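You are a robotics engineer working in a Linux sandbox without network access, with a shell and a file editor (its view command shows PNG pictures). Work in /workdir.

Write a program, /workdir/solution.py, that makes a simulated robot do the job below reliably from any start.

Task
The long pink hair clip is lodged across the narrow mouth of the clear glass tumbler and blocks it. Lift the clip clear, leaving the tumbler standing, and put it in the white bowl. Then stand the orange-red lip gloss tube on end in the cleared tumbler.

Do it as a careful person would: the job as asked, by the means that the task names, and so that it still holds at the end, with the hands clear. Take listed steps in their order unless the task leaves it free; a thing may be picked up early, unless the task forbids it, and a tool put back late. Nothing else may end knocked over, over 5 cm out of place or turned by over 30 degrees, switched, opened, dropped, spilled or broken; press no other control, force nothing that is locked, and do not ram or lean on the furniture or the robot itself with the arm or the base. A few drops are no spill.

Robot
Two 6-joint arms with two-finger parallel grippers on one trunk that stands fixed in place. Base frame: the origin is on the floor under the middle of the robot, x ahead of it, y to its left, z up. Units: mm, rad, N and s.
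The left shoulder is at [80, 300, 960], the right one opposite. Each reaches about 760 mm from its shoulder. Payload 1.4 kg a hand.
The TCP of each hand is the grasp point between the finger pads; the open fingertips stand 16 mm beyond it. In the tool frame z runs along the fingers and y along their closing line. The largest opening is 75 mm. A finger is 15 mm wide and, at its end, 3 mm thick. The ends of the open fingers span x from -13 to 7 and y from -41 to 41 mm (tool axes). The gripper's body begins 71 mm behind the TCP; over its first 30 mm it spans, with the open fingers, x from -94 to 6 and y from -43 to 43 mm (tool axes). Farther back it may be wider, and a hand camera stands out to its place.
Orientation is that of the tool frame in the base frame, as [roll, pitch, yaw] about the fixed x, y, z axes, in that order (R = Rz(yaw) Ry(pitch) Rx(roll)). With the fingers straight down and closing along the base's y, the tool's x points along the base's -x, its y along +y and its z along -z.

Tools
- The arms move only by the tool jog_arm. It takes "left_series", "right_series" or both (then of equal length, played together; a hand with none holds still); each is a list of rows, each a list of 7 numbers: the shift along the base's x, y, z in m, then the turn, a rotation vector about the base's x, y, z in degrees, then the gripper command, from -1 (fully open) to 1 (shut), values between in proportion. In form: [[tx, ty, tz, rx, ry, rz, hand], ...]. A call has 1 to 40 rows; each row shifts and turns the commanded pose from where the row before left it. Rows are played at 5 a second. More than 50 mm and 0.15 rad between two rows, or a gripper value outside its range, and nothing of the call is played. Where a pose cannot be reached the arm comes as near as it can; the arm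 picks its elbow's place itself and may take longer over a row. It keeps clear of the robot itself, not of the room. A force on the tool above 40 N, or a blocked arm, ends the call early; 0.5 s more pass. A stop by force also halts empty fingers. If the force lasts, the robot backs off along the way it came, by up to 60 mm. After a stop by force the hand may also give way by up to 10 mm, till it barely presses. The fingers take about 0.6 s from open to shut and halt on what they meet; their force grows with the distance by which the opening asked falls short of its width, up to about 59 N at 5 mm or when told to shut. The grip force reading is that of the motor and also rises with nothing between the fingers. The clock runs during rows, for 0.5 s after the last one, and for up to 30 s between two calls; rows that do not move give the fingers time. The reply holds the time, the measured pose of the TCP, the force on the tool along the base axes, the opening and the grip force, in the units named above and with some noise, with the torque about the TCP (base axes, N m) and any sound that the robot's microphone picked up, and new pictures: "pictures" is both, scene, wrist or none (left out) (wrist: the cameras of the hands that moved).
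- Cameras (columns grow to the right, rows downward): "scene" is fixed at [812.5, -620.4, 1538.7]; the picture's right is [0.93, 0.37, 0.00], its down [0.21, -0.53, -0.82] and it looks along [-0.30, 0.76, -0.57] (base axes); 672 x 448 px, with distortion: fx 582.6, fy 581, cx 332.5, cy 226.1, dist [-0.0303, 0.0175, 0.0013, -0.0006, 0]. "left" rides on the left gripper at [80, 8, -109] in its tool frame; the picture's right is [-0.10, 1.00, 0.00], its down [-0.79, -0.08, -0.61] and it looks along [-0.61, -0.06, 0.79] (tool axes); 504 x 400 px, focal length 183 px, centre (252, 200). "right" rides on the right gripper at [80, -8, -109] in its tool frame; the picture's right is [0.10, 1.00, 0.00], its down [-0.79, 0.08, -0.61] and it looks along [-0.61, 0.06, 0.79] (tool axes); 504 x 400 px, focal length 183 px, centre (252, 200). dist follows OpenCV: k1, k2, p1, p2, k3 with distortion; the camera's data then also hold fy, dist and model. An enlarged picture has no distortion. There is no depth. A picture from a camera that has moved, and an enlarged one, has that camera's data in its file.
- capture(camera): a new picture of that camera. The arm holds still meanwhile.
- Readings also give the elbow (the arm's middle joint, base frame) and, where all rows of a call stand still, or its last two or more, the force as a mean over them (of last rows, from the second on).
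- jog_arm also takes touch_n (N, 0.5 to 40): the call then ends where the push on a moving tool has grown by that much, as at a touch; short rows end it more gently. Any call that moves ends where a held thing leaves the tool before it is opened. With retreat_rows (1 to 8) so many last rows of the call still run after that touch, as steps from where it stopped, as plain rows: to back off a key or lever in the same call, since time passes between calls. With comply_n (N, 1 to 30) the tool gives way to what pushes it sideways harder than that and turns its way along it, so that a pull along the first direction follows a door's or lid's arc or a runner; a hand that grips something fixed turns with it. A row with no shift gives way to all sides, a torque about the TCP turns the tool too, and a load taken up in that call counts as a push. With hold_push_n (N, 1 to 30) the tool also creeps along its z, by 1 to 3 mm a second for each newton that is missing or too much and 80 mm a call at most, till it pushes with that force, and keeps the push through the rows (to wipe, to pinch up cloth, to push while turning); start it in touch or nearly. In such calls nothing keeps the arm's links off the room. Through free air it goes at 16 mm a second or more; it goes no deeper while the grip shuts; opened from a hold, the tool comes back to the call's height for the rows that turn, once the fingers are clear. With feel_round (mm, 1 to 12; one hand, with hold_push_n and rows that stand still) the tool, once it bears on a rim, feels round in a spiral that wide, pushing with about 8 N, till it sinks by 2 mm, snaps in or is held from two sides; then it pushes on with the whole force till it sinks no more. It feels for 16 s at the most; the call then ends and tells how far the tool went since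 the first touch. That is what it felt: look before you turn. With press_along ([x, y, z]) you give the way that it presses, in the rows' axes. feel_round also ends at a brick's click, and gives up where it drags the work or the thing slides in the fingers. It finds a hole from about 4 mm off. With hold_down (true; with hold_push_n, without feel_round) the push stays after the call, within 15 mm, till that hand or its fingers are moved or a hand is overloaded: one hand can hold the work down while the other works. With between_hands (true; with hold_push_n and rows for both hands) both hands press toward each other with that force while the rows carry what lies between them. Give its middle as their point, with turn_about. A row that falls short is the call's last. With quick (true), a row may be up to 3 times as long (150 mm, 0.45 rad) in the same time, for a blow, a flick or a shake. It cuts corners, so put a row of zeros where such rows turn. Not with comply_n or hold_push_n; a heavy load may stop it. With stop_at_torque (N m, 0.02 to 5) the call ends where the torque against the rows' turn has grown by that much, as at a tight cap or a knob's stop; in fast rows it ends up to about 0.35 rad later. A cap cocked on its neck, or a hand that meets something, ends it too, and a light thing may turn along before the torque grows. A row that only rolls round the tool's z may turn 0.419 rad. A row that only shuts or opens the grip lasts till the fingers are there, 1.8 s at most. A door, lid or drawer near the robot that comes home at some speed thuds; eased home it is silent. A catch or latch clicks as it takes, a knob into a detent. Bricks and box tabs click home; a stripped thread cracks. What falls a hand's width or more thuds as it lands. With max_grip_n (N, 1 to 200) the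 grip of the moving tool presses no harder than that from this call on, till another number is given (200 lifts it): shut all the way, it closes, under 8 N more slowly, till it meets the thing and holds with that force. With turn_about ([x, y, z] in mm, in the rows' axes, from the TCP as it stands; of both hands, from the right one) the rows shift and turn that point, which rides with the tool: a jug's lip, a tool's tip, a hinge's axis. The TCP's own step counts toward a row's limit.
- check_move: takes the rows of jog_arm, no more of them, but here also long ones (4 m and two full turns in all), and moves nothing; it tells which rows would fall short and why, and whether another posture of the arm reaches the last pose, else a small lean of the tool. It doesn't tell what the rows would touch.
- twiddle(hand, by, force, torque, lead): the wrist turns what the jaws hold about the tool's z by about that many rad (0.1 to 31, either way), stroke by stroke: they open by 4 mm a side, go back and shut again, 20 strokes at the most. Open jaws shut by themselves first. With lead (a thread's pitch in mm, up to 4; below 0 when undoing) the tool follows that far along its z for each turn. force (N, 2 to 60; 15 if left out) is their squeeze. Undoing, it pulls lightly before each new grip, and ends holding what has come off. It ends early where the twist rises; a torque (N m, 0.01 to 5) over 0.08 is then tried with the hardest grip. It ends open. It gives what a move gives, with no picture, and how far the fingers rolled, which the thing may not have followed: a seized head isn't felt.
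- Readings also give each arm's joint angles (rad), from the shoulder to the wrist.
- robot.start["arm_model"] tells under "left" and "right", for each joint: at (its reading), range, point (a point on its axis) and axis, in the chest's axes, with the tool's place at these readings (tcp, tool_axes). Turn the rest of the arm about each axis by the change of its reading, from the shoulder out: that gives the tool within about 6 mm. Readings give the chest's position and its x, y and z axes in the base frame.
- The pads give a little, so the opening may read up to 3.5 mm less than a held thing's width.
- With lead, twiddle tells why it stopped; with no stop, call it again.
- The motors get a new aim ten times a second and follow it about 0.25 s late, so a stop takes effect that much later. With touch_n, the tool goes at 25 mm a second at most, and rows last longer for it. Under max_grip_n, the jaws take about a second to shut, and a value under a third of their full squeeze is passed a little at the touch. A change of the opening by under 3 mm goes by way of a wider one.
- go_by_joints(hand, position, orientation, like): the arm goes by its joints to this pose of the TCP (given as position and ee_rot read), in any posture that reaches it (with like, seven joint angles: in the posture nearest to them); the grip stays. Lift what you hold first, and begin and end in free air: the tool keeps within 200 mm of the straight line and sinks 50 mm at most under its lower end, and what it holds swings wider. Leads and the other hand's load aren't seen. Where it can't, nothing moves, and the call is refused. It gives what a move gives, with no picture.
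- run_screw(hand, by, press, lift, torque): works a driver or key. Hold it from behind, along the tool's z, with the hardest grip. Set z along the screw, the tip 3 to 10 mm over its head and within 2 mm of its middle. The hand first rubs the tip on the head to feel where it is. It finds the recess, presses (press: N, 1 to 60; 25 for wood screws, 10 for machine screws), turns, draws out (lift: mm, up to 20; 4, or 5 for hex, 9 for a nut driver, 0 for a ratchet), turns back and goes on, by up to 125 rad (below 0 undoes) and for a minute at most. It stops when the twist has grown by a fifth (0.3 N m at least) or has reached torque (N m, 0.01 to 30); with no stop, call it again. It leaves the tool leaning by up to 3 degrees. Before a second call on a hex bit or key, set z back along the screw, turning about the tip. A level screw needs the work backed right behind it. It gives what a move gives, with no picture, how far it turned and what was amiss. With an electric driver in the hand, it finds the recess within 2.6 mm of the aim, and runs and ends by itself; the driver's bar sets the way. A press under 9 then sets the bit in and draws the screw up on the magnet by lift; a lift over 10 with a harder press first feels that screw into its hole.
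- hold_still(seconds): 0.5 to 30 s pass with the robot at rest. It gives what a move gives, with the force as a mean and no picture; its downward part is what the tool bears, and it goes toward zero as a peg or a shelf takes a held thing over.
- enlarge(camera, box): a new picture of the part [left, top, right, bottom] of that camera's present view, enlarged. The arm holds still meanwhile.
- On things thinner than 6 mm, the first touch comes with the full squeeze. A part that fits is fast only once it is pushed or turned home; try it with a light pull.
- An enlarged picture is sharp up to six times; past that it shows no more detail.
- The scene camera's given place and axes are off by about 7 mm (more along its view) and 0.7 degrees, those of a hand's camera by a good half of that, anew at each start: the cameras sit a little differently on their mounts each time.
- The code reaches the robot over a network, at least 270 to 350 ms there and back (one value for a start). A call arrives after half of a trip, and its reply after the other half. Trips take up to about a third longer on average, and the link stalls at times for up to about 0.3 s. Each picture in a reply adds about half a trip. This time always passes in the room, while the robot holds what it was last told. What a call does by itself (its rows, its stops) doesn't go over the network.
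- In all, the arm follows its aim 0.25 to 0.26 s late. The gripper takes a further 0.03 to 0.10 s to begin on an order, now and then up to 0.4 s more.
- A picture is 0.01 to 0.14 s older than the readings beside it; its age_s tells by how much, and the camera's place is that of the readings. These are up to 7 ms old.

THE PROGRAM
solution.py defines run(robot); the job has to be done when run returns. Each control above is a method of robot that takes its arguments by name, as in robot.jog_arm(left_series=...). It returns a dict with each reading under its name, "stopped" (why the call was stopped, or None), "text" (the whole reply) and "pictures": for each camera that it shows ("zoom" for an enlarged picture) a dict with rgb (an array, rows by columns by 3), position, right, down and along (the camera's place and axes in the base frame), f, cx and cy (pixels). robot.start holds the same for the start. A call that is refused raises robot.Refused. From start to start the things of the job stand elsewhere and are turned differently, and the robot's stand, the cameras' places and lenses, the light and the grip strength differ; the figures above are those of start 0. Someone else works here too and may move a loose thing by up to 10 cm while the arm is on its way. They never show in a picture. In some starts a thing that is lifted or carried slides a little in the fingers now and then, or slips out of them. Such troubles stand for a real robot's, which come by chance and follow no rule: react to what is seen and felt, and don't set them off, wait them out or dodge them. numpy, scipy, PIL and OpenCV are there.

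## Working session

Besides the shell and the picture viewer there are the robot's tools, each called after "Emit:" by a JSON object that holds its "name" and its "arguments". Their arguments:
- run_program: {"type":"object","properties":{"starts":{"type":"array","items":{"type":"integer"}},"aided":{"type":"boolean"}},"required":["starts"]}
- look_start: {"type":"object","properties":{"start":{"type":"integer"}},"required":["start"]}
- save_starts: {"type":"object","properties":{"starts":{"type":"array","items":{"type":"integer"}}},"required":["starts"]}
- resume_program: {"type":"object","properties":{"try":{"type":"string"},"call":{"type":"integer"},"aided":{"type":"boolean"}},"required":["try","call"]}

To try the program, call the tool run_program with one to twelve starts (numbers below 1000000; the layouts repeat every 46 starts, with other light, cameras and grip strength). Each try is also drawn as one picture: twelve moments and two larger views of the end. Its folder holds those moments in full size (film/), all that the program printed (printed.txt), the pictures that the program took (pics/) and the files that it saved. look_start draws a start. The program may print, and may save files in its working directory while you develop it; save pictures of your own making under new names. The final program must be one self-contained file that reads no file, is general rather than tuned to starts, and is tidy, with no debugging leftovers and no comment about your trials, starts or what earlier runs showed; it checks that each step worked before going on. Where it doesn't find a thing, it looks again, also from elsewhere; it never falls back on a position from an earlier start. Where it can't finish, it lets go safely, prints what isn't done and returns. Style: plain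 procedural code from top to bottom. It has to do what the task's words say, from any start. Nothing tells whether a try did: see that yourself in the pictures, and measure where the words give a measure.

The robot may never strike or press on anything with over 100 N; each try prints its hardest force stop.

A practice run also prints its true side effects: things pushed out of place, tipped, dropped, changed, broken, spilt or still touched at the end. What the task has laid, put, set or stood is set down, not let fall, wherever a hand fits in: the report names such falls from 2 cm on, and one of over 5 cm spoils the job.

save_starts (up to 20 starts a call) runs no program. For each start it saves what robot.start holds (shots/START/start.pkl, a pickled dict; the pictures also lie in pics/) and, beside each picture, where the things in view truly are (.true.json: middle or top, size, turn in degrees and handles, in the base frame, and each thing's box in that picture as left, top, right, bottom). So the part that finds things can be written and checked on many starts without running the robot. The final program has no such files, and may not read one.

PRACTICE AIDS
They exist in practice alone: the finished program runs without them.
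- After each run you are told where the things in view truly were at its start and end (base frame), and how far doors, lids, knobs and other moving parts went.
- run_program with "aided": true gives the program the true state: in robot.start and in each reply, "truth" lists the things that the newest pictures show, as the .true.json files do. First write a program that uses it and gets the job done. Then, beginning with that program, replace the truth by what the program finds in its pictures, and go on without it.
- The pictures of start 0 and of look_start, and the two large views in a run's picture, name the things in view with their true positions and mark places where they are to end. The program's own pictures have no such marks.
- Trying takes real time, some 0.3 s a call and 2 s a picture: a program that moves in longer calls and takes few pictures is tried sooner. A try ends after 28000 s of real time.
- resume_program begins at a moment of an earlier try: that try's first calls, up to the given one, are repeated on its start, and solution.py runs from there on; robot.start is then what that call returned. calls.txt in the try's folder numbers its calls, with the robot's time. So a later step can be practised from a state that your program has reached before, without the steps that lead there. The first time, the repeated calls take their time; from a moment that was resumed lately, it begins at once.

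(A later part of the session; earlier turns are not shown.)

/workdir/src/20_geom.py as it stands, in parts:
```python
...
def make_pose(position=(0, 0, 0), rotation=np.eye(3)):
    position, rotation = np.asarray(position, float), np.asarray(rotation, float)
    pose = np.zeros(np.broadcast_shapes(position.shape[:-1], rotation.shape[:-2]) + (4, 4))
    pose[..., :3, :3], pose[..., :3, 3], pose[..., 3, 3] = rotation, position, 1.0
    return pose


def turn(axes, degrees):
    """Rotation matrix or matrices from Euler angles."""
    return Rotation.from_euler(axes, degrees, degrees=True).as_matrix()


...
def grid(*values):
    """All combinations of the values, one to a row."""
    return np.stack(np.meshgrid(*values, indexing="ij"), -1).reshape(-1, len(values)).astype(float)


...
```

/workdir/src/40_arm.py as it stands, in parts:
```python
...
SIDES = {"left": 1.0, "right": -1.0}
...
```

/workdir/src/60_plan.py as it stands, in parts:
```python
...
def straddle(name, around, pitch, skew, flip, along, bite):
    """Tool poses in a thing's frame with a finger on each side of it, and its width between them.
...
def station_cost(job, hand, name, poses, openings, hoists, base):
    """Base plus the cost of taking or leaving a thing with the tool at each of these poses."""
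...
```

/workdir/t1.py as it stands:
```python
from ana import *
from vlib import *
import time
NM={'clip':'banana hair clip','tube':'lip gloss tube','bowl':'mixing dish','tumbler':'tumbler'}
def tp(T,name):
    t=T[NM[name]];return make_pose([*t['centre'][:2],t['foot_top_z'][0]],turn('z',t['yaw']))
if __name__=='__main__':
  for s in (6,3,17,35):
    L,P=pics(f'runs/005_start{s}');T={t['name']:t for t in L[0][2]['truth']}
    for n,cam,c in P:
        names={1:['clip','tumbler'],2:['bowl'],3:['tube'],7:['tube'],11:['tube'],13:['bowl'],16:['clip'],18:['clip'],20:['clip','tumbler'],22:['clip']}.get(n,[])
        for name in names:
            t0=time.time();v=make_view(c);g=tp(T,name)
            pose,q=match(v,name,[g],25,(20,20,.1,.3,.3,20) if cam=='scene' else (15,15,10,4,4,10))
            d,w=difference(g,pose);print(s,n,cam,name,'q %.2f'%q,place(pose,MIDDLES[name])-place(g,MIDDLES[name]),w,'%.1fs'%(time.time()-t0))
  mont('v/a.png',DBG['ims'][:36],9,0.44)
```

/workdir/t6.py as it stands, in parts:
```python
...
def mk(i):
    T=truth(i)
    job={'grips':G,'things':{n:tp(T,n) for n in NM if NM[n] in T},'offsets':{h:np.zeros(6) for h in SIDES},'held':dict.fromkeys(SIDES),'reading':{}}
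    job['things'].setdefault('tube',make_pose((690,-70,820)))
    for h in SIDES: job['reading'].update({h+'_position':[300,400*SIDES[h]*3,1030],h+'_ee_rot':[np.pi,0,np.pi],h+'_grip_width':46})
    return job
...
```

Emit:
{"name": "run_program", "arguments": {"starts": [17,18,21,26,30,31,33,34], "aided": true}}

```text
start 17: the program ran to its end; ended at 180 s after 102 calls; force stops 0; side effects: hair clip was dropped, not set down; banana hair clip was let fall 15 cm into its place; picture: runs/015_start17/film.png
truly, at the start (base frame, mm): banana hair clip middle [515.0, 206.0, 922.0], turned -121.0 degrees; mixing dish middle [732.0, 204.0, 843.0], turned -16.0 degrees; lip gloss tube middle [690.0, -20.0, 850.0], turned -180.0 degrees; tumbler middle [511.0, 209.0, 866.0], turned -121.0 degrees; banana hair clip clasp middle [511.0, 204.0, 932.0], turned to -0.0 degrees (shut 0.0, open 100.0); fitness watch middle [655.0, -175.0, 829.0], turned -120.0 degrees; charging puck middle [653.0, -178.0, 823.0], turned 180.0 degrees; shallow vanity drawer middle [654.0, -244.0, 687.0], slid to 0.0 (shut 0.0, open 330.0); end vanity drawer middle [653.0, 392.0, 687.0], slid to 0.0 (shut 0.0, open 330.0); watch cord middle [741.0, -234.0, 877.0]; soap bar middle [745.0, -376.0, 834.0], turned -72.0 degrees; blush case lid middle [776.0, -235.0, 868.0], turned to -0.0 degrees (shut 0.0, open 110.0); blush case middle [776.0, -235.0, 853.0], turned -80.0 degrees; balm tin lid middle [778.0, -234.0, 838.0], turned -120.0 degrees; balm tin middle [778.0, -234.0, 830.0], turned -120.0 degrees; lip gloss tube cap middle [690.0, -20.0, 890.0], turned -180.0 degrees
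truly, at the end (base frame, mm): banana hair clip middle [807.0, 251.0, 830.0], turned -132.0 degrees; mixing dish middle [732.0, 203.0, 843.0], turned -13.0 degrees; lip gloss tube middle [690.0, -20.0, 850.0], turned -180.0 degrees; tumbler middle [511.0, 209.0, 866.0], turned -121.0 degrees; fitness watch middle [655.0, -175.0, 829.0], turned -120.0 degrees; dark hair ribbon middle [237.0, 705.0, 1053.0], its own corners [[216.0, 689.0, 927.0], [251.0, 691.0, 925.0], [254.0, 732.0, 938.0], [221.0, 718.0, 935.0]], 12% lying open; watch cord middle [741.0, -234.0, 877.0]; black hair ribbon middle [253.0, 589.0, 1326.0], its own corners [[217.0, 593.0, 1215.0], [260.0, 587.0, 1208.0], [283.0, 595.0, 1233.0], [235.0, 587.0, 1226.0]], 7% lying open; soap bar middle [745.0, -376.0, 834.0], turned -72.0 degrees; tiger hair ribbon middle [168.0, 695.0, 1094.0], its own corners [[131.0, 696.0, 1012.0], [193.0, 686.0, 1006.0], [196.0, 687.0, 1022.0], [140.0, 726.0, 1020.0]], 13% lying open; floral hair ribbon middle [181.0, 587.0, 1316.0], its own corners [[139.0, 593.0, 1187.0], [203.0, 574.0, 1179.0], [224.0, 595.0, 1225.0], [153.0, 584.0, 1215.0]], 7% lying open; cat figurine middle [372.0, 748.0, 1152.0], turned 0.0 degrees; blush case lid middle [776.0, -235.0, 868.0], turned to -0.0 degrees (shut 0.0, open 110.0); end vanity drawer middle [653.0, 392.0, 687.0], slid to 0.0 (shut 0.0, open 330.0); shallow vanity drawer middle [654.0, -244.0, 687.0], slid to 0.0 (shut 0.0, open 330.0); blush case middle [776.0, -235.0, 853.0], turned -80.0 degrees
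truly, parts that move: banana hair clip clasp turns from 0 (shut) to 100 (open) degrees: -0 at the start, -0 to -0 on the way, -0 at the end; shallow vanity drawer slides from 0 (shut) to 330 (open) mm: 0 at the start, 0 to 0 on the way, 0 at the end; end vanity drawer slides from 0 (shut) to 330 (open) mm: 0 at the start, 0 to 0 on the way, 0 at the end; blush case lid turns from 0 (shut) to 110 (open) degrees: -0 at the start, -0 to -0 on the way, -0 at the end; hair oil bottle pump slides from 0 (shut) to 12 (open) mm: -0 at the start, -0 to -0 on the way, -0 at the end
The clip has slipped out of the fingers.
The left arm was stopped: stopped in row 15 (left hand): the held thing left the tool; the commanded pose is now the measured one
The clip has slipped out of the fingers.
Stopping: neither hand can take the clip and reach the bowl with it.
Not done: the hair clip is not in the bowl.
Not done: the lip gloss tube does not stand in the tumbler.

start 18: the program ran to its end; ended at 286 s after 196 calls; force stops 0; side effects: none; picture: runs/015_start18/film.png
truly, at the start (base frame, mm): banana hair clip middle [625.0, 250.0, 922.0], turned 156.0 degrees; mixing dish middle [706.0, 61.0, 843.0], turned -33.0 degrees; lip gloss tube middle [690.0, -70.0, 850.0], turned -180.0 degrees; tumbler middle [627.0, 255.0, 866.0], turned 156.0 degrees; banana hair clip clasp middle [622.0, 255.0, 932.0], turned to -0.0 degrees (shut 0.0, open 100.0); fitness watch middle [655.0, -225.0, 829.0], turned -120.0 degrees; charging puck middle [653.0, -228.0, 823.0], turned 180.0 degrees; end vanity drawer middle [653.0, 342.0, 687.0], slid to 0.0 (shut 0.0, open 330.0); shallow vanity drawer middle [654.0, -294.0, 687.0], slid to 0.0 (shut 0.0, open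 330.0); watch cord middle [741.0, -284.0, 877.0]; lip gloss tube cap middle [690.0, -70.0, 890.0], turned -180.0 degrees; blush case lid middle [776.0, -285.0, 868.0], turned to -0.0 degrees (shut 0.0, open 110.0); blush case middle [776.0, -285.0, 853.0], turned -80.0 degrees; balm tin lid middle [778.0, -284.0, 838.0], turned -120.0 degrees; balm tin middle [778.0, -284.0, 830.0], turned -120.0 degrees; dark hair ribbon middle [237.0, 655.0, 1053.0], its own corners [[216.0, 639.0, 927.0], [251.0, 641.0, 925.0], [254.0, 682.0, 938.0], [221.0, 668.0, 935.0]], 12% lying open
truly, at the end (base frame, mm): banana hair clip middle [719.0, 52.0, 857.0], turned 81.0 degrees; mixing dish middle [707.0, 59.0, 843.0], turned -37.0 degrees; tumbler middle [627.0, 255.0, 866.0], turned 156.0 degrees; lip gloss tube cap middle [626.0, 254.0, 902.0], turned -129.0 degrees; fitness watch middle [655.0, -225.0, 829.0], turned -120.0 degrees; charging puck middle [653.0, -228.0, 823.0], turned 180.0 degrees; dark hair ribbon middle [237.0, 655.0, 1053.0], its own corners [[216.0, 639.0, 927.0], [251.0, 641.0, 925.0], [254.0, 682.0, 938.0], [221.0, 668.0, 935.0]], 12% lying open; watch cord middle [741.0, -284.0, 877.0]; cat figurine middle [372.0, 698.0, 1152.0], turned 0.0 degrees; pillar candle middle [322.0, 706.0, 1171.0], turned -180.0 degrees; sheep figurine middle [515.0, 699.0, 1137.0], turned 0.0 degrees; pillar candle middle [274.0, 707.0, 1171.0], turned 180.0 degrees; end vanity drawer middle [653.0, 342.0, 687.0], slid to 0.0 (shut 0.0, open 330.0); soap bar middle [745.0, -426.0, 834.0], turned -72.0 degrees; shallow vanity drawer middle [654.0, -294.0, 687.0], slid to 0.0 (shut 0.0, open 330.0); toadstool figurine middle [438.0, 721.0, 1167.0], turned 0.0 degrees
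truly, parts that move: banana hair clip clasp turns from 0 (shut) to 100 (open) degrees: -0 at the start, -0 to -0 on the way, -0 at the end; end vanity drawer slides from 0 (shut) to 330 (open) mm: 0 at the start, 0 to 0 on the way, 0 at the end; shallow vanity drawer slides from 0 (shut) to 330 (open) mm: 0 at the start, 0 to 0 on the way, 0 at the end; blush case lid turns from 0 (shut) to 110 (open) degrees: -0 at the start, -0 to -0 on the way, -0 at the end
The tube has slipped out of the fingers.
The hair clip lies in the bowl and the lip gloss tube stands in the tumbler.

start 21: the program ran to its end; ended at 221 s after 144 calls; force stops 0; side effects: none; picture: runs/015_start21/film.png
truly, at the start (base frame, mm): banana hair clip middle [526.0, 270.0, 922.0], turned 77.0 degrees; mixing dish middle [616.0, 110.0, 843.0], turned 42.0 degrees; lip gloss tube middle [690.0, -70.0, 850.0], turned -180.0 degrees; tumbler middle [531.0, 269.0, 866.0], turned 77.0 degrees; banana hair clip clasp middle [530.0, 274.0, 932.0], turned to -0.0 degrees (shut 0.0, open 100.0); fitness watch middle [655.0, -225.0, 829.0], turned -120.0 degrees; charging puck middle [653.0, -228.0, 823.0], turned 180.0 degrees; shallow vanity drawer middle [654.0, -294.0, 687.0], slid to 0.0 (shut 0.0, open 330.0); end vanity drawer middle [653.0, 342.0, 687.0], slid to 0.0 (shut 0.0, open 330.0); watch cord middle [741.0, -284.0, 877.0]; lip gloss tube cap middle [690.0, -70.0, 890.0], turned -180.0 degrees; soap bar middle [745.0, -426.0, 834.0], turned -72.0 degrees; blush case lid middle [776.0, -285.0, 868.0], turned to -0.0 degrees (shut 0.0, open 110.0); blush case middle [776.0, -285.0, 853.0], turned -80.0 degrees; balm tin lid middle [778.0, -284.0,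 838.0], turned -120.0 degrees; balm tin middle [778.0, -284.0, 830.0], turned -120.0 degrees
truly, at the end (base frame, mm): banana hair clip middle [631.0, 114.0, 857.0], turned 99.0 degrees; mixing dish middle [616.0, 111.0, 843.0], turned 45.0 degrees; lip gloss tube middle [685.0, -88.0, 834.0], turned -176.0 degrees; tumbler middle [531.0, 269.0, 866.0], turned 78.0 degrees; fitness watch middle [655.0, -225.0, 829.0], turned -120.0 degrees; charging puck middle [653.0, -228.0, 823.0], turned 180.0 degrees; banana hair clip clasp middle [627.0, 118.0, 867.0], turned to -0.0 degrees (shut 0.0, open 100.0); dark hair ribbon middle [237.0, 655.0, 1053.0], its own corners [[216.0, 639.0, 927.0], [251.0, 641.0, 925.0], [254.0, 682.0, 938.0], [221.0, 668.0, 935.0]], 12% lying open; watch cord middle [741.0, -284.0, 877.0]; tiger hair ribbon middle [168.0, 645.0, 1094.0], its own corners [[131.0, 646.0, 1012.0], [193.0, 636.0, 1006.0], [196.0, 637.0, 1022.0], [140.0, 676.0, 1020.0]], 13% lying open; lip gloss tube cap middle [688.0, -129.0, 836.0], turned -176.0 degrees; cat figurine middle [372.0, 698.0, 1152.0], turned 0.0 degrees; black hair ribbon middle [253.0, 539.0, 1326.0], its own corners [[217.0, 543.0, 1215.0], [260.0, 537.0, 1208.0], [283.0, 545.0, 1233.0], [235.0, 537.0, 1226.0]], 7% lying open; soap bar middle [745.0, -426.0, 834.0], turned -72.0 degrees; blush case lid middle [776.0, -285.0, 868.0], turned to -0.0 degrees (shut 0.0, open 110.0); pillar candle middle [322.0, 706.0, 1171.0], turned -180.0 degrees
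truly, parts that move: banana hair clip clasp turns from 0 (shut) to 100 (open) degrees: -0 at the start, -0 to -0 on the way, -0 at the end; shallow vanity drawer slides from 0 (shut) to 330 (open) mm: 0 at the start, 0 to 0 on the way, 0 at the end; end vanity drawer slides from 0 (shut) to 330 (open) mm: 0 at the start, 0 to 0 on the way, 0 at the end; blush case lid turns from 0 (shut) to 110 (open) degrees: -0 at the start, -0 to -0 on the way, -0 at the end; hair oil bottle pump slides from 0 (shut) to 12 (open) mm: -0 at the start, -0 to -0 on the way, -0 at the end
The clip has slipped out of the fingers.
The left arm was stopped: stopped in row 14 (left hand): the held thing left the tool; the commanded pose is now the measured one
The tube has slipped out of the fingers.
Stopping: neither hand can take the tube and reach the tumbler with it.
Not done: the lip gloss tube does not stand in the tumbler.

start 26: the program ran to its end; ended at 343 s after 208 calls; force stops 0; side effects: none; picture: runs/015_start26/film.png
truly, at the start (base frame, mm): banana hair clip middle [662.0, 281.0, 922.0], turned 36.0 degrees; mixing dish middle [647.0, 82.0, 843.0], turned 165.0 degrees; lip gloss tube middle [690.0, -70.0, 850.0], turned -180.0 degrees; tumbler middle [665.0, 277.0, 866.0], turned 36.0 degrees; fitness watch middle [655.0, -225.0, 829.0], turned -120.0 degrees; charging puck middle [653.0, -228.0, 823.0], turned 180.0 degrees; banana hair clip clasp middle [667.0, 282.0, 932.0], turned to -0.0 degrees (shut 0.0, open 100.0); shallow vanity drawer middle [654.0, -294.0, 687.0], slid to 0.0 (shut 0.0, open 330.0); end vanity drawer middle [653.0, 342.0, 687.0], slid to 0.0 (shut 0.0, open 330.0); watch cord middle [741.0, -284.0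, 877.0]; soap bar middle [745.0, -426.0, 834.0], turned -72.0 degrees; lip gloss tube cap middle [690.0, -70.0, 890.0], turned -180.0 degrees; blush case lid middle [776.0, -285.0, 868.0], turned to -0.0 degrees (shut 0.0, open 110.0); blush case middle [776.0, -285.0, 853.0], turned -80.0 degrees; balm tin lid middle [778.0, -284.0, 838.0], turned -120.0 degrees; balm tin middle [778.0, -284.0, 830.0], turned -120.0 degrees
truly, at the end (base frame, mm): banana hair clip middle [635.0, 73.0, 855.0], turned -9.0 degrees; mixing dish middle [647.0, 82.0, 843.0], turned 166.0 degrees; lip gloss tube middle [564.0, 218.0, 834.0], turned 86.0 degrees; tumbler middle [665.0, 277.0, 866.0], turned 36.0 degrees; lip gloss tube cap middle [604.0, 216.0, 834.0], turned 86.0 degrees; fitness watch middle [655.0, -225.0, 829.0], turned -120.0 degrees; charging puck middle [653.0, -228.0, 823.0], turned 180.0 degrees; dark hair ribbon middle [237.0, 655.0, 1053.0], its own corners [[216.0, 639.0, 927.0], [251.0, 641.0, 925.0], [254.0, 682.0, 938.0], [221.0, 668.0, 935.0]], 12% lying open; tiger hair ribbon middle [168.0, 645.0, 1094.0], its own corners [[131.0, 646.0, 1012.0], [193.0, 636.0, 1006.0], [196.0, 637.0, 1022.0], [140.0, 676.0, 1020.0]], 13% lying open; watch cord middle [741.0, -284.0, 877.0]; banana hair clip clasp middle [643.0, 66.0, 853.0], turned to -0.0 degrees (shut 0.0, open 100.0); black hair ribbon middle [253.0, 539.0, 1326.0], its own corners [[217.0, 543.0, 1215.0], [260.0, 537.0, 1208.0], [283.0, 545.0, 1233.0], [235.0, 537.0, 1226.0]], 7% lying open; floral hair ribbon middle [181.0, 537.0, 1316.0], its own corners [[139.0, 543.0, 1187.0], [203.0, 524.0, 1179.0], [224.0, 545.0, 1225.0], [153.0, 534.0, 1215.0]], 7% lying open; pillar candle middle [322.0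, 706.0, 1171.0], turned -180.0 degrees; sheep figurine middle [515.0, 699.0, 1137.0], turned 0.0 degrees; soap bar middle [745.0, -426.0, 834.0], turned -72.0 degrees
truly, parts that move: banana hair clip clasp turns from 0 (shut) to 100 (open) degrees: -0 at the start, -0 to -0 on the way, -0 at the end; shallow vanity drawer slides from 0 (shut) to 330 (open) mm: 0 at the start, 0 to 0 on the way, 0 at the end; end vanity drawer slides from 0 (shut) to 330 (open) mm: 0 at the start, 0 to 0 on the way, 0 at the end; blush case lid turns from 0 (shut) to 110 (open) degrees: -0 at the start, -0 to -0 on the way, -0 at the end
The clip has slipped out of the fingers.
The tumbler is not seen where it stood; looking for it.
The tumbler is not seen where it stood; looking for it.
The tumbler is not seen where it stood; looking for it.
The tumbler is not seen where it stood; looking for it.
The tumbler is not seen where it stood; looking for it.
The tumbler is not seen where it stood; looking for it.
The tumbler is not seen where it stood; looking for it.
Setting the tube down on the counter.
Stopping: neither hand can take the tube and reach the tumbler with it.
Not done: the lip gloss tube does not stand in the tumbler.

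start 30: the program ran to its end; ended at 239 s after 167 calls; force stops 0; side effects: none; picture: runs/015_start30/film.png
truly, at the start (base frame, mm): banana hair clip middle [668.0, 276.0, 922.0], turned 111.0 degrees; mixing dish middle [682.0, 61.0, 843.0], turned -30.0 degrees; lip gloss tube middle [740.0, -120.0, 850.0], turned -180.0 degrees; tumbler middle [673.0, 278.0, 866.0], turned 111.0 degrees; banana hair clip clasp middle [669.0, 282.0, 932.0], turned to -0.0 degrees (shut 0.0, open 100.0); fitness watch middle [705.0, -275.0, 829.0], turned -120.0 degrees; charging puck middle [703.0, -278.0, 823.0], turned 180.0 degrees; dark hair ribbon middle [287.0, 605.0, 1053.0], its own corners [[266.0, 589.0, 927.0], [301.0, 591.0, 925.0], [304.0, 632.0, 938.0], [271.0, 618.0, 935.0]], 12% lying open; shallow vanity drawer middle [704.0, -344.0, 687.0], slid to 0.0 (shut 0.0, open 330.0); end vanity drawer middle [703.0, 292.0, 687.0], slid to 0.0 (shut 0.0, open 330.0); lip gloss tube cap middle [740.0, -120.0, 890.0], turned -180.0 degrees; watch cord middle [791.0, -334.0, 877.0]; tiger hair ribbon middle [218.0, 595.0, 1094.0], its own corners [[181.0, 596.0, 1012.0], [243.0, 586.0, 1006.0], [246.0, 587.0, 1022.0], [190.0, 626.0, 1020.0]], 13% lying open; blush case lid middle [826.0, -335.0, 868.0], turned to -0.0 degrees (shut 0.0, open 110.0); blush case middle [826.0, -335.0, 853.0], turned -80.0 degrees; balm tin lid middle [828.0, -334.0, 838.0], turned -120.0 degrees
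truly, at the end (base frame, mm): banana hair clip middle [686.0, 65.0, 856.0], turned -74.0 degrees; mixing dish middle [700.0, 58.0, 843.0], turned -20.0 degrees; lip gloss tube middle [669.0, 281.0, 862.0], turned -109.0 degrees; tumbler middle [673.0, 278.0, 866.0], turned 111.0 degrees; dark hair ribbon middle [287.0, 605.0, 1053.0], its own corners [[266.0, 589.0, 927.0], [301.0, 591.0, 925.0], [304.0, 632.0, 938.0], [271.0, 618.0, 935.0]], 12% lying open; tiger hair ribbon middle [218.0, 595.0, 1094.0], its own corners [[181.0, 596.0, 1012.0], [243.0, 586.0, 1006.0], [246.0, 587.0, 1022.0], [190.0, 626.0, 1020.0]], 13% lying open; lip gloss tube cap middle [669.0, 281.0, 902.0], turned -109.0 degrees; cat figurine middle [422.0, 648.0, 1152.0], turned 0.0 degrees; black hair ribbon middle [303.0, 489.0, 1326.0], its own corners [[267.0, 493.0, 1215.0], [310.0, 487.0, 1208.0], [333.0, 495.0, 1233.0], [285.0, 487.0, 1226.0]], 7% lying open; floral hair ribbon middle [231.0, 487.0, 1316.0], its own corners [[189.0, 493.0, 1187.0], [253.0, 474.0, 1179.0], [274.0, 495.0, 1225.0], [203.0, 484.0, 1215.0]], 7% lying open; pillar candle middle [372.0, 656.0, 1171.0], turned -180.0 degrees; pillar candle middle [324.0, 657.0, 1171.0], turned 180.0 degrees; fitness watch middle [705.0, -275.0, 829.0], turned -120.0 degrees; charging puck middle [703.0, -278.0, 823.0], turned 180.0 degrees; rose hair ribbon middle [153.0, 490.0, 1301.0], its own corners [[107.0, 495.0, 1154.0], [168.0, 484.0, 1144.0], [200.0, 508.0, 1205.0], [136.0, 487.0, 1188.0]], 7% lying open; toadstool figurine middle [488.0, 671.0, 1167.0], turned 0.0 degrees
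truly, parts that move: banana hair clip clasp turns from 0 (shut) to 100 (open) degrees: -0 at the start, -0 to -0 on the way, -0 at the end; shallow vanity drawer slides from 0 (shut) to 330 (open) mm: 0 at the start, 0 to 0 on the way, 0 at the end; end vanity drawer slides from 0 (shut) to 330 (open) mm: 0 at the start, 0 to 0 on the way, 0 at the end; blush case lid turns from 0 (shut) to 110 (open) degrees: -0 at the start, -0 to -0 on the way, -0 at the end
The tumbler is not seen where it stood; looking for it.
The tumbler is not seen where it stood; looking for it.
The hair clip lies in the bowl and the lip gloss tube stands in the tumbler.

start 31: the program ran to its end; ended at 172 s after 116 calls; force stops 0; side effects: none; picture: runs/015_start31/film.png
truly, at the start (base frame, mm): banana hair clip middle [508.0, 295.0, 922.0], turned -75.0 degrees; mixing dish middle [558.0, 96.0, 843.0], turned 146.0 degrees; lip gloss tube middle [690.0, -70.0, 850.0], turned -180.0 degrees; tumbler middle [503.0, 294.0, 866.0], turned -75.0 degrees; banana hair clip clasp middle [507.0, 290.0, 932.0], turned to -0.0 degrees (shut 0.0, open 100.0); fitness watch middle [655.0, -225.0, 829.0], turned -120.0 degrees; charging puck middle [653.0, -228.0, 823.0], turned 180.0 degrees; shallow vanity drawer middle [654.0, -294.0, 687.0], slid to 0.0 (shut 0.0, open 330.0); watch cord middle [741.0, -284.0, 877.0]; lip gloss tube cap middle [690.0, -70.0, 890.0], turned -180.0 degrees; soap bar middle [745.0, -426.0, 834.0], turned -72.0 degrees; blush case lid middle [776.0, -285.0, 868.0], turned to -0.0 degrees (shut 0.0, open 110.0); blush case middle [776.0, -285.0, 853.0], turned -80.0 degrees; balm tin lid middle [778.0, -284.0, 838.0], turned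 -120.0 degrees; balm tin middle [778.0, -284.0, 830.0], turned -120.0 degrees; end vanity drawer middle [653.0, 342.0, 687.0], slid to 0.0 (shut 0.0, open 330.0)
truly, at the end (base frame, mm): banana hair clip middle [567.0, 97.0, 856.0], turned -100.0 degrees; mixing dish middle [557.0, 98.0, 843.0], turned 150.0 degrees; lip gloss tube middle [502.0, 299.0, 862.0], turned 172.0 degrees; tumbler middle [503.0, 294.0, 866.0], turned -75.0 degrees; lip gloss tube cap middle [502.0, 299.0, 902.0], turned 172.0 degrees; banana hair clip clasp middle [559.0, 94.0, 863.0], turned to -0.0 degrees (shut 0.0, open 100.0); fitness watch middle [655.0, -225.0, 829.0], turned -120.0 degrees; charging puck middle [653.0, -228.0, 823.0], turned 180.0 degrees; dark hair ribbon middle [237.0, 655.0, 1053.0], its own corners [[216.0, 639.0, 927.0], [251.0, 641.0, 925.0], [254.0, 682.0, 938.0], [221.0, 668.0, 935.0]], 12% lying open; tiger hair ribbon middle [168.0, 645.0, 1094.0], its own corners [[131.0, 646.0, 1012.0], [193.0, 636.0, 1006.0], [196.0, 637.0, 1022.0], [140.0, 676.0, 1020.0]], 13% lying open; cat figurine middle [372.0, 698.0, 1152.0], turned 0.0 degrees; watch cord middle [741.0, -284.0, 877.0]; pillar candle middle [322.0, 706.0, 1171.0], turned -180.0 degrees; sheep figurine middle [515.0, 699.0, 1137.0], turned 0.0 degrees; pillar candle middle [274.0, 707.0, 1171.0], turned 180.0 degrees; toadstool figurine middle [438.0, 721.0, 1167.0], turned 0.0 degrees
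truly, parts that move: banana hair clip clasp turns from 0 (shut) to 100 (open) degrees: -0 at the start, -0 to -0 on the way, -0 at the end; shallow vanity drawer slides from 0 (shut) to 330 (open) mm: 0 at the start, 0 to 0 on the way, 0 at the end; blush case lid turns from 0 (shut) to 110 (open) degrees: -0 at the start, -0 to -0 on the way, -0 at the end; end vanity drawer slides from 0 (shut) to 330 (open) mm: 0 at the start, 0 to 0 on the way, 0 at the end
The hair clip lies in the bowl and the lip gloss tube stands in the tumbler.

start 33: the program ran to its end; ended at 291 s after 192 calls; force stops 0; side effects: none; picture: runs/015_start33/film.png
truly, at the start (base frame, mm): banana hair clip middle [658.0, 247.0, 922.0], turned 170.0 degrees; mixing dish middle [586.0, 91.0, 843.0], turned 127.0 degrees; lip gloss tube middle [740.0, -120.0, 850.0], turned -180.0 degrees; tumbler middle [659.0, 252.0, 866.0], turned 170.0 degrees; banana hair clip clasp middle [654.0, 250.0, 932.0], turned to -0.0 degrees (shut 0.0, open 100.0); fitness watch middle [705.0, -275.0, 829.0], turned -120.0 degrees; charging puck middle [703.0, -278.0, 823.0], turned 180.0 degrees; end vanity drawer middle [703.0, 292.0, 687.0], slid to 0.0 (shut 0.0, open 330.0); dark hair ribbon middle [287.0, 605.0, 1053.0], its own corners [[266.0, 589.0, 927.0], [301.0, 591.0, 925.0], [304.0, 632.0, 938.0], [271.0, 618.0, 935.0]], 12% lying open; shallow vanity drawer middle [704.0, -344.0, 687.0], slid to 0.0 (shut 0.0, open 330.0); lip gloss tube cap middle [740.0, -120.0, 890.0], turned -180.0 degrees; watch cord middle [791.0, -334.0, 877.0]; tiger hair ribbon middle [218.0, 595.0, 1094.0], its own corners [[181.0, 596.0, 1012.0], [243.0, 586.0, 1006.0], [246.0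, 587.0, 1022.0], [190.0, 626.0, 1020.0]], 13% lying open; blush case lid middle [826.0, -335.0, 868.0], turned to -0.0 degrees (shut 0.0, open 110.0); blush case middle [826.0, -335.0, 853.0], turned -80.0 degrees; balm tin lid middle [828.0, -334.0, 838.0], turned -120.0 degrees
truly, at the end (base frame, mm): banana hair clip middle [597.0, 93.0, 856.0], turned 85.0 degrees; mixing dish middle [586.0, 94.0, 843.0], turned 133.0 degrees; lip gloss tube middle [661.0, 255.0, 862.0], turned -136.0 degrees; tumbler middle [659.0, 252.0, 866.0], turned 170.0 degrees; dark hair ribbon middle [287.0, 605.0, 1053.0], its own corners [[266.0, 589.0, 927.0], [301.0, 591.0, 925.0], [304.0, 632.0, 938.0], [271.0, 618.0, 935.0]], 12% lying open; lip gloss tube cap middle [661.0, 255.0, 902.0], turned -136.0 degrees; tiger hair ribbon middle [218.0, 595.0, 1094.0], its own corners [[181.0, 596.0, 1012.0], [243.0, 586.0, 1006.0], [246.0, 587.0, 1022.0], [190.0, 626.0, 1020.0]], 13% lying open; banana hair clip clasp middle [594.0, 98.0, 866.0], turned to -0.0 degrees (shut 0.0, open 100.0); cat figurine middle [422.0, 648.0, 1152.0], turned 0.0 degrees; pillar candle middle [372.0, 656.0, 1171.0], turned -180.0 degrees; pillar candle middle [324.0, 657.0, 1171.0], turned 180.0 degrees; fitness watch middle [705.0, -275.0, 829.0], turned -120.0 degrees; charging puck middle [703.0, -278.0, 823.0], turned 180.0 degrees; toadstool figurine middle [488.0, 671.0, 1167.0], turned 0.0 degrees; sheep figurine middle [565.0, 649.0, 1137.0], turned 0.0 degrees; swab box middle [618.0, 644.0, 1156.0], turned 0.0 degrees
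truly, parts that move: banana hair clip clasp turns from 0 (shut) to 100 (open) degrees: -0 at the start, -0 to -0 on the way, -0 at the end; end vanity drawer slides from 0 (shut) to 330 (open) mm: 0 at the start, 0 to 0 on the way, 0 at the end; shallow vanity drawer slides from 0 (shut) to 330 (open) mm: 0 at the start, 0 to 0 on the way, 0 at the end; blush case lid turns from 0 (shut) to 110 (open) degrees: -0 at the start, -0 to -0 on the way, -0 at the end
The right arm was stopped: stopped in row 8 (right hand): the held thing left the tool; the commanded pose is now the measured one
The tube has slipped out of the fingers.
The hair clip lies in the bowl and the lip gloss tube stands in the tumbler.

start 34: the program ran to its end; ended at 159 s after 102 calls; force stops 0; side effects: none; picture: runs/015_start34/film.png
truly, at the start (base frame, mm): banana hair clip middle [584.0, 392.0, 922.0], turned 89.0 degrees; mixing dish middle [529.0, 113.0, 843.0], turned -157.0 degrees; lip gloss tube middle [690.0, -20.0, 850.0], turned -180.0 degrees; tumbler middle [589.0, 392.0, 866.0], turned 89.0 degrees; dark hair ribbon middle [237.0, 705.0, 1053.0], its own corners [[216.0, 689.0, 927.0], [251.0, 691.0, 925.0], [254.0, 732.0, 938.0], [221.0, 718.0, 935.0]], 12% lying open; tiger hair ribbon middle [168.0, 695.0, 1094.0], its own corners [[131.0, 696.0, 1012.0], [193.0, 686.0, 1006.0], [196.0, 687.0, 1022.0], [140.0, 726.0, 1020.0]], 13% lying open; fitness watch middle [655.0, -175.0, 829.0], turned -120.0 degrees; charging puck middle [653.0, -178.0, 823.0], turned 180.0 degrees; shallow vanity drawer middle [654.0, -244.0, 687.0], slid to 0.0 (shut 0.0, open 330.0); watch cord middle [741.0, -234.0, 877.0]; pillar candle middle [274.0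, 757.0, 1171.0], turned 180.0 degrees; cat figurine middle [372.0, 748.0, 1152.0], turned 0.0 degrees; pillar candle middle [322.0, 756.0, 1171.0], turned -180.0 degrees; blush case lid middle [776.0, -235.0, 868.0], turned to -0.0 degrees (shut 0.0, open 110.0); blush case middle [776.0, -235.0, 853.0], turned -80.0 degrees; balm tin lid middle [778.0, -234.0, 838.0], turned -120.0 degrees
truly, at the end (base frame, mm): banana hair clip middle [528.0, 101.0, 856.0], turned 158.0 degrees; mixing dish middle [529.0, 113.0, 843.0], turned -157.0 degrees; lip gloss tube middle [584.0, 396.0, 862.0], turned -168.0 degrees; tumbler middle [589.0, 392.0, 866.0], turned 89.0 degrees; lip gloss tube cap middle [584.0, 396.0, 902.0], turned -168.0 degrees; banana hair clip clasp middle [526.0, 109.0, 863.0], turned to -0.0 degrees (shut 0.0, open 100.0); fitness watch middle [655.0, -175.0, 829.0], turned -120.0 degrees; charging puck middle [653.0, -178.0, 823.0], turned 180.0 degrees; dark hair ribbon middle [237.0, 705.0, 1053.0], its own corners [[216.0, 689.0, 927.0], [251.0, 691.0, 925.0], [254.0, 732.0, 938.0], [221.0, 718.0, 935.0]], 12% lying open; watch cord middle [741.0, -234.0, 877.0]; soap bar middle [745.0, -376.0, 834.0], turned -72.0 degrees; tiger hair ribbon middle [168.0, 695.0, 1094.0], its own corners [[131.0, 696.0, 1012.0], [193.0, 686.0, 1006.0], [196.0, 687.0, 1022.0], [140.0, 726.0, 1020.0]], 13% lying open; blush case lid middle [776.0, -235.0, 868.0], turned to -0.0 degrees (shut 0.0, open 110.0); floral hair ribbon middle [181.0, 587.0, 1316.0], its own corners [[139.0, 593.0, 1187.0], [203.0, 574.0, 1179.0], [224.0, 595.0, 1225.0], [153.0, 584.0, 1215.0]], 7% lying open; shallow vanity drawer middle [654.0, -244.0, 687.0], slid to 0.0 (shut 0.0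, open 330.0); blush case middle [776.0, -235.0, 853.0], turned -80.0 degrees
truly, parts that move: shallow vanity drawer slides from 0 (shut) to 330 (open) mm: 0 at the start, 0 to 0 on the way, 0 at the end; blush case lid turns from 0 (shut) to 110 (open) degrees: -0 at the start, -0 to -0 on the way, -0 at the end; banana hair clip clasp turns from 0 (shut) to 100 (open) degrees: -0 at the start, -0 to -0 on the way, -0 at the end; end vanity drawer slides from 0 (shut) to 330 (open) mm: 0 at the start, 0 to 0 on the way, 0 at the end
The hair clip lies in the bowl and the lip gloss tube stands in the tumbler.
```

```bash
cd /workdir && echo == 26; cut -c1-150 runs/015_start26/debug.txt | grep -A34 "PLAN tube" | tail -n +5 | grep -v "  in " | head -34; echo == 21; cut -c1-170 runs/015_start21/debug.txt | grep -A22 "PLAN tube" | head -24; echo == 33;  cut -c1-170 runs/015_start33/debug.txt | grep -A22 "PLAN tube" | head -24
```

```text
== 26
[110 173s] fit 55 left tube 0.89 at [696. -69. 850.] lean 0.0
[115 179s] fit 56 left tube 0.86 at [694. -67. 850.] lean 0.0 err [4.3 3.1 0.5] true tilt 0 foot 820.0
[117 181s] before closing 57 at [694. -67. 850.] lean 0.0 off goal [ 0.1 -1.3  0.3] [-0.1 -0.3  0.1]
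[118 184s] closed 25.60 26.90
[123 190s] held 60 0.80 w 25.60 moved [-0.2 -1.4  0.5] [0. 0. 0.] at [693. -68. 888.] lean 0.2 err [4.1 1.6 1.6] true tilt 0 foot 856.0
[123 190s] release cost 0.03
[125 197s]    poor fit 61 tumbler 0.27
[126 197s] fit 62 scene tumbler 0.82 at [648. 256. 866.] lean 0.0 err [-16.5 -20.7  -0. ] true tilt 0 foot 820.0
[128 203s] fit 63 left tumbler 0.43 at [670. 274. 861.] lean 0.0 err [ 4.9 -2.8 -5.5] true tilt 0 foot 820.0
[130 205s] held 66 0.99 w 25.50 moved [-0.2 -0.1 -0.4] [0. 0. 0.] at [586. 347. 956.] lean 34.9 err [ 0.2  2.1 -2.8] true tilt 34 foot 924.0
[130 205s] release cost 0.07
[132 210s] fit 67 scene tumbler 0.83 at [649. 257. 866.] lean 0.0 err [-16.3 -20.1  -0. ] true tilt 0 foot 820.0
[134 216s] fit 68 left tumbler 0.41 at [663. 281. 866.] lean 0.0 err [-2.4  3.8 -0.2] true tilt 0 foot 820.0
[136 218s] held 71 0.99 w 25.50 moved [ 0.   0.  -0.2] [0. 0. 0.] at [589. 344. 942.] lean 35.2 err [-1.5  2.9 -2.2] true tilt 34 foot 909.0
[136 218s] release cost 0.09
[138 224s] fit 72 scene tumbler 0.54 at [648. 256. 866.] lean 0.0 err [-17.2 -21.3  -0. ] true tilt 0 foot 820.0
[140 230s] fit 73 left tumbler 0.51 at [668. 271. 862.] lean 0.0 err [ 3.5 -5.7 -4.4] true tilt 0 foot 820.0
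[142 232s] held 76 0.98 w 25.50 moved [ 0.   0.1 -0.1] [0. 0. 0.] at [594. 345. 952.] lean 34.1 err [-1.4  0.9 -2.2] true tilt 33 foot 918.0
[142 232s] release cost 0.09
[144 236s] fit 77 scene tumbler 0.83 at [649. 256. 866.] lean 0.0 err [-16.1 -20.6  -0. ] true tilt 0 foot 820.0
[146 242s] fit 78 left tumbler 0.51 at [664. 277. 864.] lean 0.0 err [-0.9 -0.1 -2. ] true tilt 0 foot 820.0
[148 244s] held 81 0.98 w 25.50 moved [ 0.   0.  -0.1] [0. 0. 0.] at [591. 342. 944.] lean 35.4 err [-3.6  1.  -1.3] true tilt 34 foot 910.0
[148 244s] release cost 0.09
[150 250s] fit 82 scene tumbler 0.86 at [649. 256. 866.] lean 0.0 err [-16.5 -20.7  -0. ] true tilt 0 foot 820.0
[152 255s] fit 83 left tumbler 0.46 at [669. 271. 861.] lean 0.0 err [ 3.8 -6.1 -4.7] true tilt 0 foot 820.0
[154 257s] held 86 0.98 w 25.50 moved [ 0.   0.  -0.1] [0. 0. 0.] at [589. 344. 941.] lean 36.0 err [-4.6  0.5 -0.3] true tilt 35 foot 906.0
== 21
[98 136s] PLAN tube left tumbler 1.09 open 53 [ 1. -1. 91.] tilt 75 side 0 bend 37 | tilt 75 side 0 bend 119 [527. 275. 833.] [0. 0.]
[100 140s] fit 41 left tumbler 0.88 at [529. 274. 866.] lean 0.0 err [-2.4  5.2 -0.3] true tilt 0 foot 820.0
[102 144s] fit 42 left tube 0.94 at [690. -72. 851.] lean 0.0 err [ 0.1 -2.   1.4] true tilt 0 foot 820.0
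[102 144s] PLAN tube left tumbler 1.15 open 53 [ 1. -1. 91.] tilt 75 side 0 bend 33 | tilt 75 side 0 bend 119 [529. 273. 832.] [0. 0.]
[104 148s] fit 43 left tube 0.87 at [691. -73. 853.] lean 0.0 err [ 0.8 -3.3  2.6] true tilt 0 foot 820.0
[105 150s]   in [ 5.9 -1.1  0.2]
[106 151s]   in [-3.2 -0.5  0.7]
[107 153s]   in [ 1.2 -0.2 -1.5]
[108 154s]   in [-1.1 -0.2  0.6]
[109 154s] fit 44 left tube 0.87 at [690. -70. 853.] lean 0.0 err [-0.1  0.2  3. ] true tilt 0 foot 820.0
[110 156s]   in [ 2.1 -2.5 -0. ]
[111 157s]   in [-0.4  0.3  0.6]
[111 157s]   in [-0.4  0.3  0.6]
[111 157s]   in [-0.4  0.3  0.6]
[112 157s] before closing 45 at [690. -70. 853.] lean 0.0 err [-0.1  0.2  3. ] true tilt 0 foot 820.0 off goal [ 0.7 -0.1  0.3] [-0.  -0.2  0. ]
[113 160s] closed 25.40 28.00
[117 165s] held 48 0.82 w 25.40 moved [0.2 0.8 1. ] [0. 0. 0.] at [691. -68. 884.] lean 0.6 err [1.5 0.6 4. ] true tilt 1 foot 850.0
[117 165s] release cost 0.00
[122 173s] released 49 at [691.  19. 970.] lean 0.4 err [  6.1 106.9 135.7] true tilt 88 foot 815.0
[126 179s]    poor fit 50 tube 0.00
[128 179s]    poor fit 51 tube 0.06
[128 179s] fit 53 left tube 0.97 at [694. -98. 829.] lean 90.0 err [  8.9 -10.2  -4.9] true tilt 88 foot 815.0
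[130 183s] fit 54 left tube 0.88 at [ 690. -103.  830.] lean 90.0 err [  5.1 -15.   -3.9] true tilt 88 foot 815.0
[132 188s] fit 55 left tumbler 0.93 at [528. 272. 864.] lean 0.0 err [-2.5  3.1 -1.9] true tilt 0 foot 820.0
== 33
[56 85s] PLAN tube right None 3.76 open 54 [ 1.  0. 84.] tilt 70 side -0 bend 38 | tilt 70 side -0 bend 73 [624. -40. 820.] [0. 0.]
[59 95s] mount right [  79.6   -8.9 -104.5] 0.86
[61 99s] fit 32 right tube 0.94 at [ 748. -118.  851.] lean 0.0 err [7.7 2.4 0.6] true tilt 0 foot 820.0
[62 99s] PLAN tube right None 3.95 open 54 [ 1.  0. 84.] tilt 70 side -0 bend 39 | tilt 70 side -0 bend 55 [656. -40. 820.] [0. 0.]
[64 104s] fit 33 right tube 0.93 at [ 744. -123.  851.] lean 0.0 err [ 3.6 -3.4  0.9] true tilt 0 foot 820.0
[67 110s]   in [-18.3   0.2  -9.2]
[68 112s]   in [ 2.2 -0.5 -0. ]
[69 113s]   in [ 0.  -0.1  0.1]
[70 115s]   in [ 0.5 -0.7 -0.4]
[71 115s] fit 34 right tube 0.95 at [ 743. -123.  850.] lean 0.0 err [ 2.9 -2.7  0.4] true tilt 0 foot 820.0
[72 117s]   in [-2.5 -0.3 -0.4]
[73 118s]   in [-1.3  0.4  0.8]
[74 120s]   in [-2.7 -0.3  1.2]
[75 121s]   in [ 0.9 -0.1  1.5]
[76 121s] before closing 35 at [ 743. -123.  850.] lean 0.0 err [ 2.9 -2.7  0.4] true tilt 0 foot 820.0 off goal [ 1.1  0.2 -1.4] [ 0.  -0.3 -0. ]
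[77 124s] closed 25.60 31.30
[81 129s] held 38 0.86 w 25.60 moved [ 0.6  0.4 -0.5] [0. 0. 0.] at [ 742. -122.  885.] lean 0.3 err [ 2.4 -0.9  2.1] true tilt 1 foot 853.0
[81 129s] release cost 3.54
[86 137s] released 39 at [695. -64. 916.] lean 0.6 err [-40.5  40.5  66.4] true tilt 0 foot 820.0
[90 143s]    poor fit 40 tube -0.00
[92 143s] fit 41 right tube 0.97 at [ 744. -106.  851.] lean 0.0 err [ 8.1 -1.9  0.9] true tilt 0 foot 820.0
[94 147s] fit 42 right tube 0.97 at [ 744. -107.  850.] lean 0.0 err [ 7.8 -3.   0. ] true tilt 0 foot 820.0
[95 147s] PLAN tube right None 3.72 open 52 [ 1.  0. 84.] tilt 70 side 0 bend 39 | tilt 70 side 0 bend 66 [624. -40. 820.] [0. 0.]
[97 151s] fit 43 right tube 0.97 at [ 744. -106.  850.] lean 0.0 err [ 7.6 -2.4  0. ] true tilt 0 foot 820.0
```

```bash
cd /workdir && cut -c1-120 runs/015_start26/debug.txt | grep -E "fit.*(scene|bowl)" | head -12; cut -c1-120 runs/015_start30/debug.txt | grep -E "fit.*(scene|tumbler)" | head -20; cat > t10.py <<'EOF'
from t6 import *
from collections import Counter
print(Counter(tuple(mk(i)['things']['tube'][:2,3].astype(int).tolist()) for i in range(40)))
def mkset(skews,alongs,bites,play,astep=10,pstep=5):
    o=grid(np.arange(-60,61,astep),np.arange(-70,71,pstep),skews,(0,180),alongs,bites)
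    p,w=straddle('tube',*o.T);return {'pose':p,'opening':w+play}
sets={'now':mkset([0],(66,98),(4,9),26),'ends':mkset([0],(12,60,104),(4,9),26),'narrow':mkset([0],(12,60,104),(4,9),12),'skew':mkset((-36,-18,0,18,36),(12,60,104),(4,),12)}
rng=np.random.default_rng(0);res={k:[] for k in sets}
for n in range(120):
    job=mk(n%40);del job['things']['clip'];foot=job['things']['tube'][:3,3]+(*rng.normal(size=2)*12,14)
    R=turn('ZX',(rng.uniform(0,360),-90));st=make_pose(foot-R[:,2]*10,R);job['things']['tube']=st
    assert (st@sets['now']['pose'])[:,2,2].mean()<0
    for k,g in sets.items():
        res[k].append(min(station_cost(job,h,'tube',st@g['pose'],g['opening'],35,np.where(g['opening']>75,np.inf,0)).min() for h in SIDES))
for k in res: print(k,np.isfinite(res[k]).mean(),(np.array(res[k])<4).mean())
EOF
python3 t10.py
```

```text
[4 6s]    poor fit 1 bowl 0.28
[5 6s]    poor fit 2 bowl 0.35
[8 10s] fit 3 left bowl 0.98 at [644.  85. 843.] lean 0.0 err [-2.7  2.9 -0.1] true tilt 0 foot 820.0
[14 13s] fit 5 scene clip 0.85 at [647. 260. 921.] lean 0.0 err [-15.4 -20.8  -0.8] true tilt 0 foot 912.0 dyaw -0
[15 13s] fit 6 scene tumbler 0.43 at [649. 257. 866.] lean 0.0 err [-16.1 -20.   -0.3] true tilt 0 foot 820.0
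[19 25s] fit 8 left bowl 0.98 at [647.  85. 842.] lean 0.0 err [ 0.2  2.7 -1.4] true tilt 0 foot 820.0
[48 73s] fit 19 left bowl 0.98 at [648.  83. 840.] lean 0.0 err [ 1.3  0.8 -3.2] true tilt 0 foot 820.0
[59 90s] fit 34 left bowl 0.98 at [647.  84. 840.] lean 0.0 err [ 0.4  1.9 -2.9] true tilt 0 foot 820.0
[84 134s] fit 46 left bowl 0.91 at [648.  84. 840.] lean 0.0 err [ 1.4  2.1 -2.6] true tilt 0 foot 820.0
[103 160s] fit 52 left bowl 0.90 at [647.  88. 840.] lean 0.0 err [ 0.5  5.6 -2.6] true tilt 0 foot 820.0
[126 197s] fit 62 scene tumbler 0.82 at [648. 256. 866.] lean 0.0 err [-16.5 -20.7  -0. ] true tilt 0 foot 820.0
[132 210s] fit 67 scene tumbler 0.83 at [649. 257. 866.] lean 0.0 err [-16.3 -20.1  -0. ] true tilt 0 foot 820.0
[4 5s] fit 1 scene bowl 0.52 at [679.  90. 844.] lean 0.0 err [-3.3 29.3  0.7] true tilt 0 foot 820.0
[6 5s] fit 2 scene tube 0.95 at [738. -92. 850.] lean 0.0 err [-1.9 27.7  0.1] true tilt 0 foot 820.0
[8 5s] fit 8 scene clip 0.46 at [663. 318. 921.] lean 0.0 err [-5.5 42.2 -0.7] true tilt 0 foot 912.0 dyaw 1
[9 5s] fit 9 scene tumbler 0.34 at [669. 316. 866.] lean 0.0 err [-3.8 37.6 -0.2] true tilt 0 foot 820.0
[16 22s] fit 13 left tumbler 0.41 at [664. 290. 865.] lean 0.0 err [-9.  12.  -1.1] true tilt 0 foot 820.0
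[37 52s] fit 25 scene bowl 0.52 at [668.  91. 843.] lean 0.0 err [-13.8  29.7   0. ] true tilt 0 foot 820.0
[106 151s] fit 47 left tumbler 0.84 at [673. 280. 863.] lean 0.0 err [ 0.1  1.5 -2.5] true tilt 0 foot 820.0
[125 183s]    poor fit 55 tumbler 0.28
[126 183s] fit 56 scene tumbler 0.50 at [663. 303. 866.] lean 0.0 err [-10.1  24.9   0. ] true tilt 0 foot 820.0
[128 188s] fit 57 left tumbler 0.36 at [678. 275. 866.] lean 0.0 err [ 5.  -2.6 -0.1] true tilt 0 foot 820.0
[132 194s]    poor fit 61 tumbler 0.00
[133 194s]    poor fit 62 tumbler 0.30
[134 194s] fit 63 scene tumbler 0.43 at [664. 302. 866.] lean 0.0 err [-8.8 24.4  0. ] true tilt 0 foot 820.0
[136 198s] fit 64 left tumbler 0.37 at [680. 275. 867.] lean 0.0 err [ 6.6 -3.   0.9] true tilt 0 foot 820.0
[140 204s] fit 68 left tumbler 0.47 at [681. 275. 864.] lean 0.0 err [ 8.1 -3.4 -2.1] true tilt 0 foot 820.0
[165 234s] fit 76 left tumbler 0.69 at [680. 274. 864.] lean 0.0 err [ 6.8 -3.8 -1.5] true tilt 0 foot 820.0
[62920, 27000] 1.75907564163208
Counter({(690, -70): 18, (690, -120): 7, (740, -120): 4, (690, -20): 4, (740, -70): 4, (740, -20): 2, (690, -170): 1})
now 0.35 0.3416666666666667
ends 0.5583333333333333 0.5583333333333333
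narrow 0.5583333333333333 0.5583333333333333
skew 0.8083333333333333 0.8083333333333333
```

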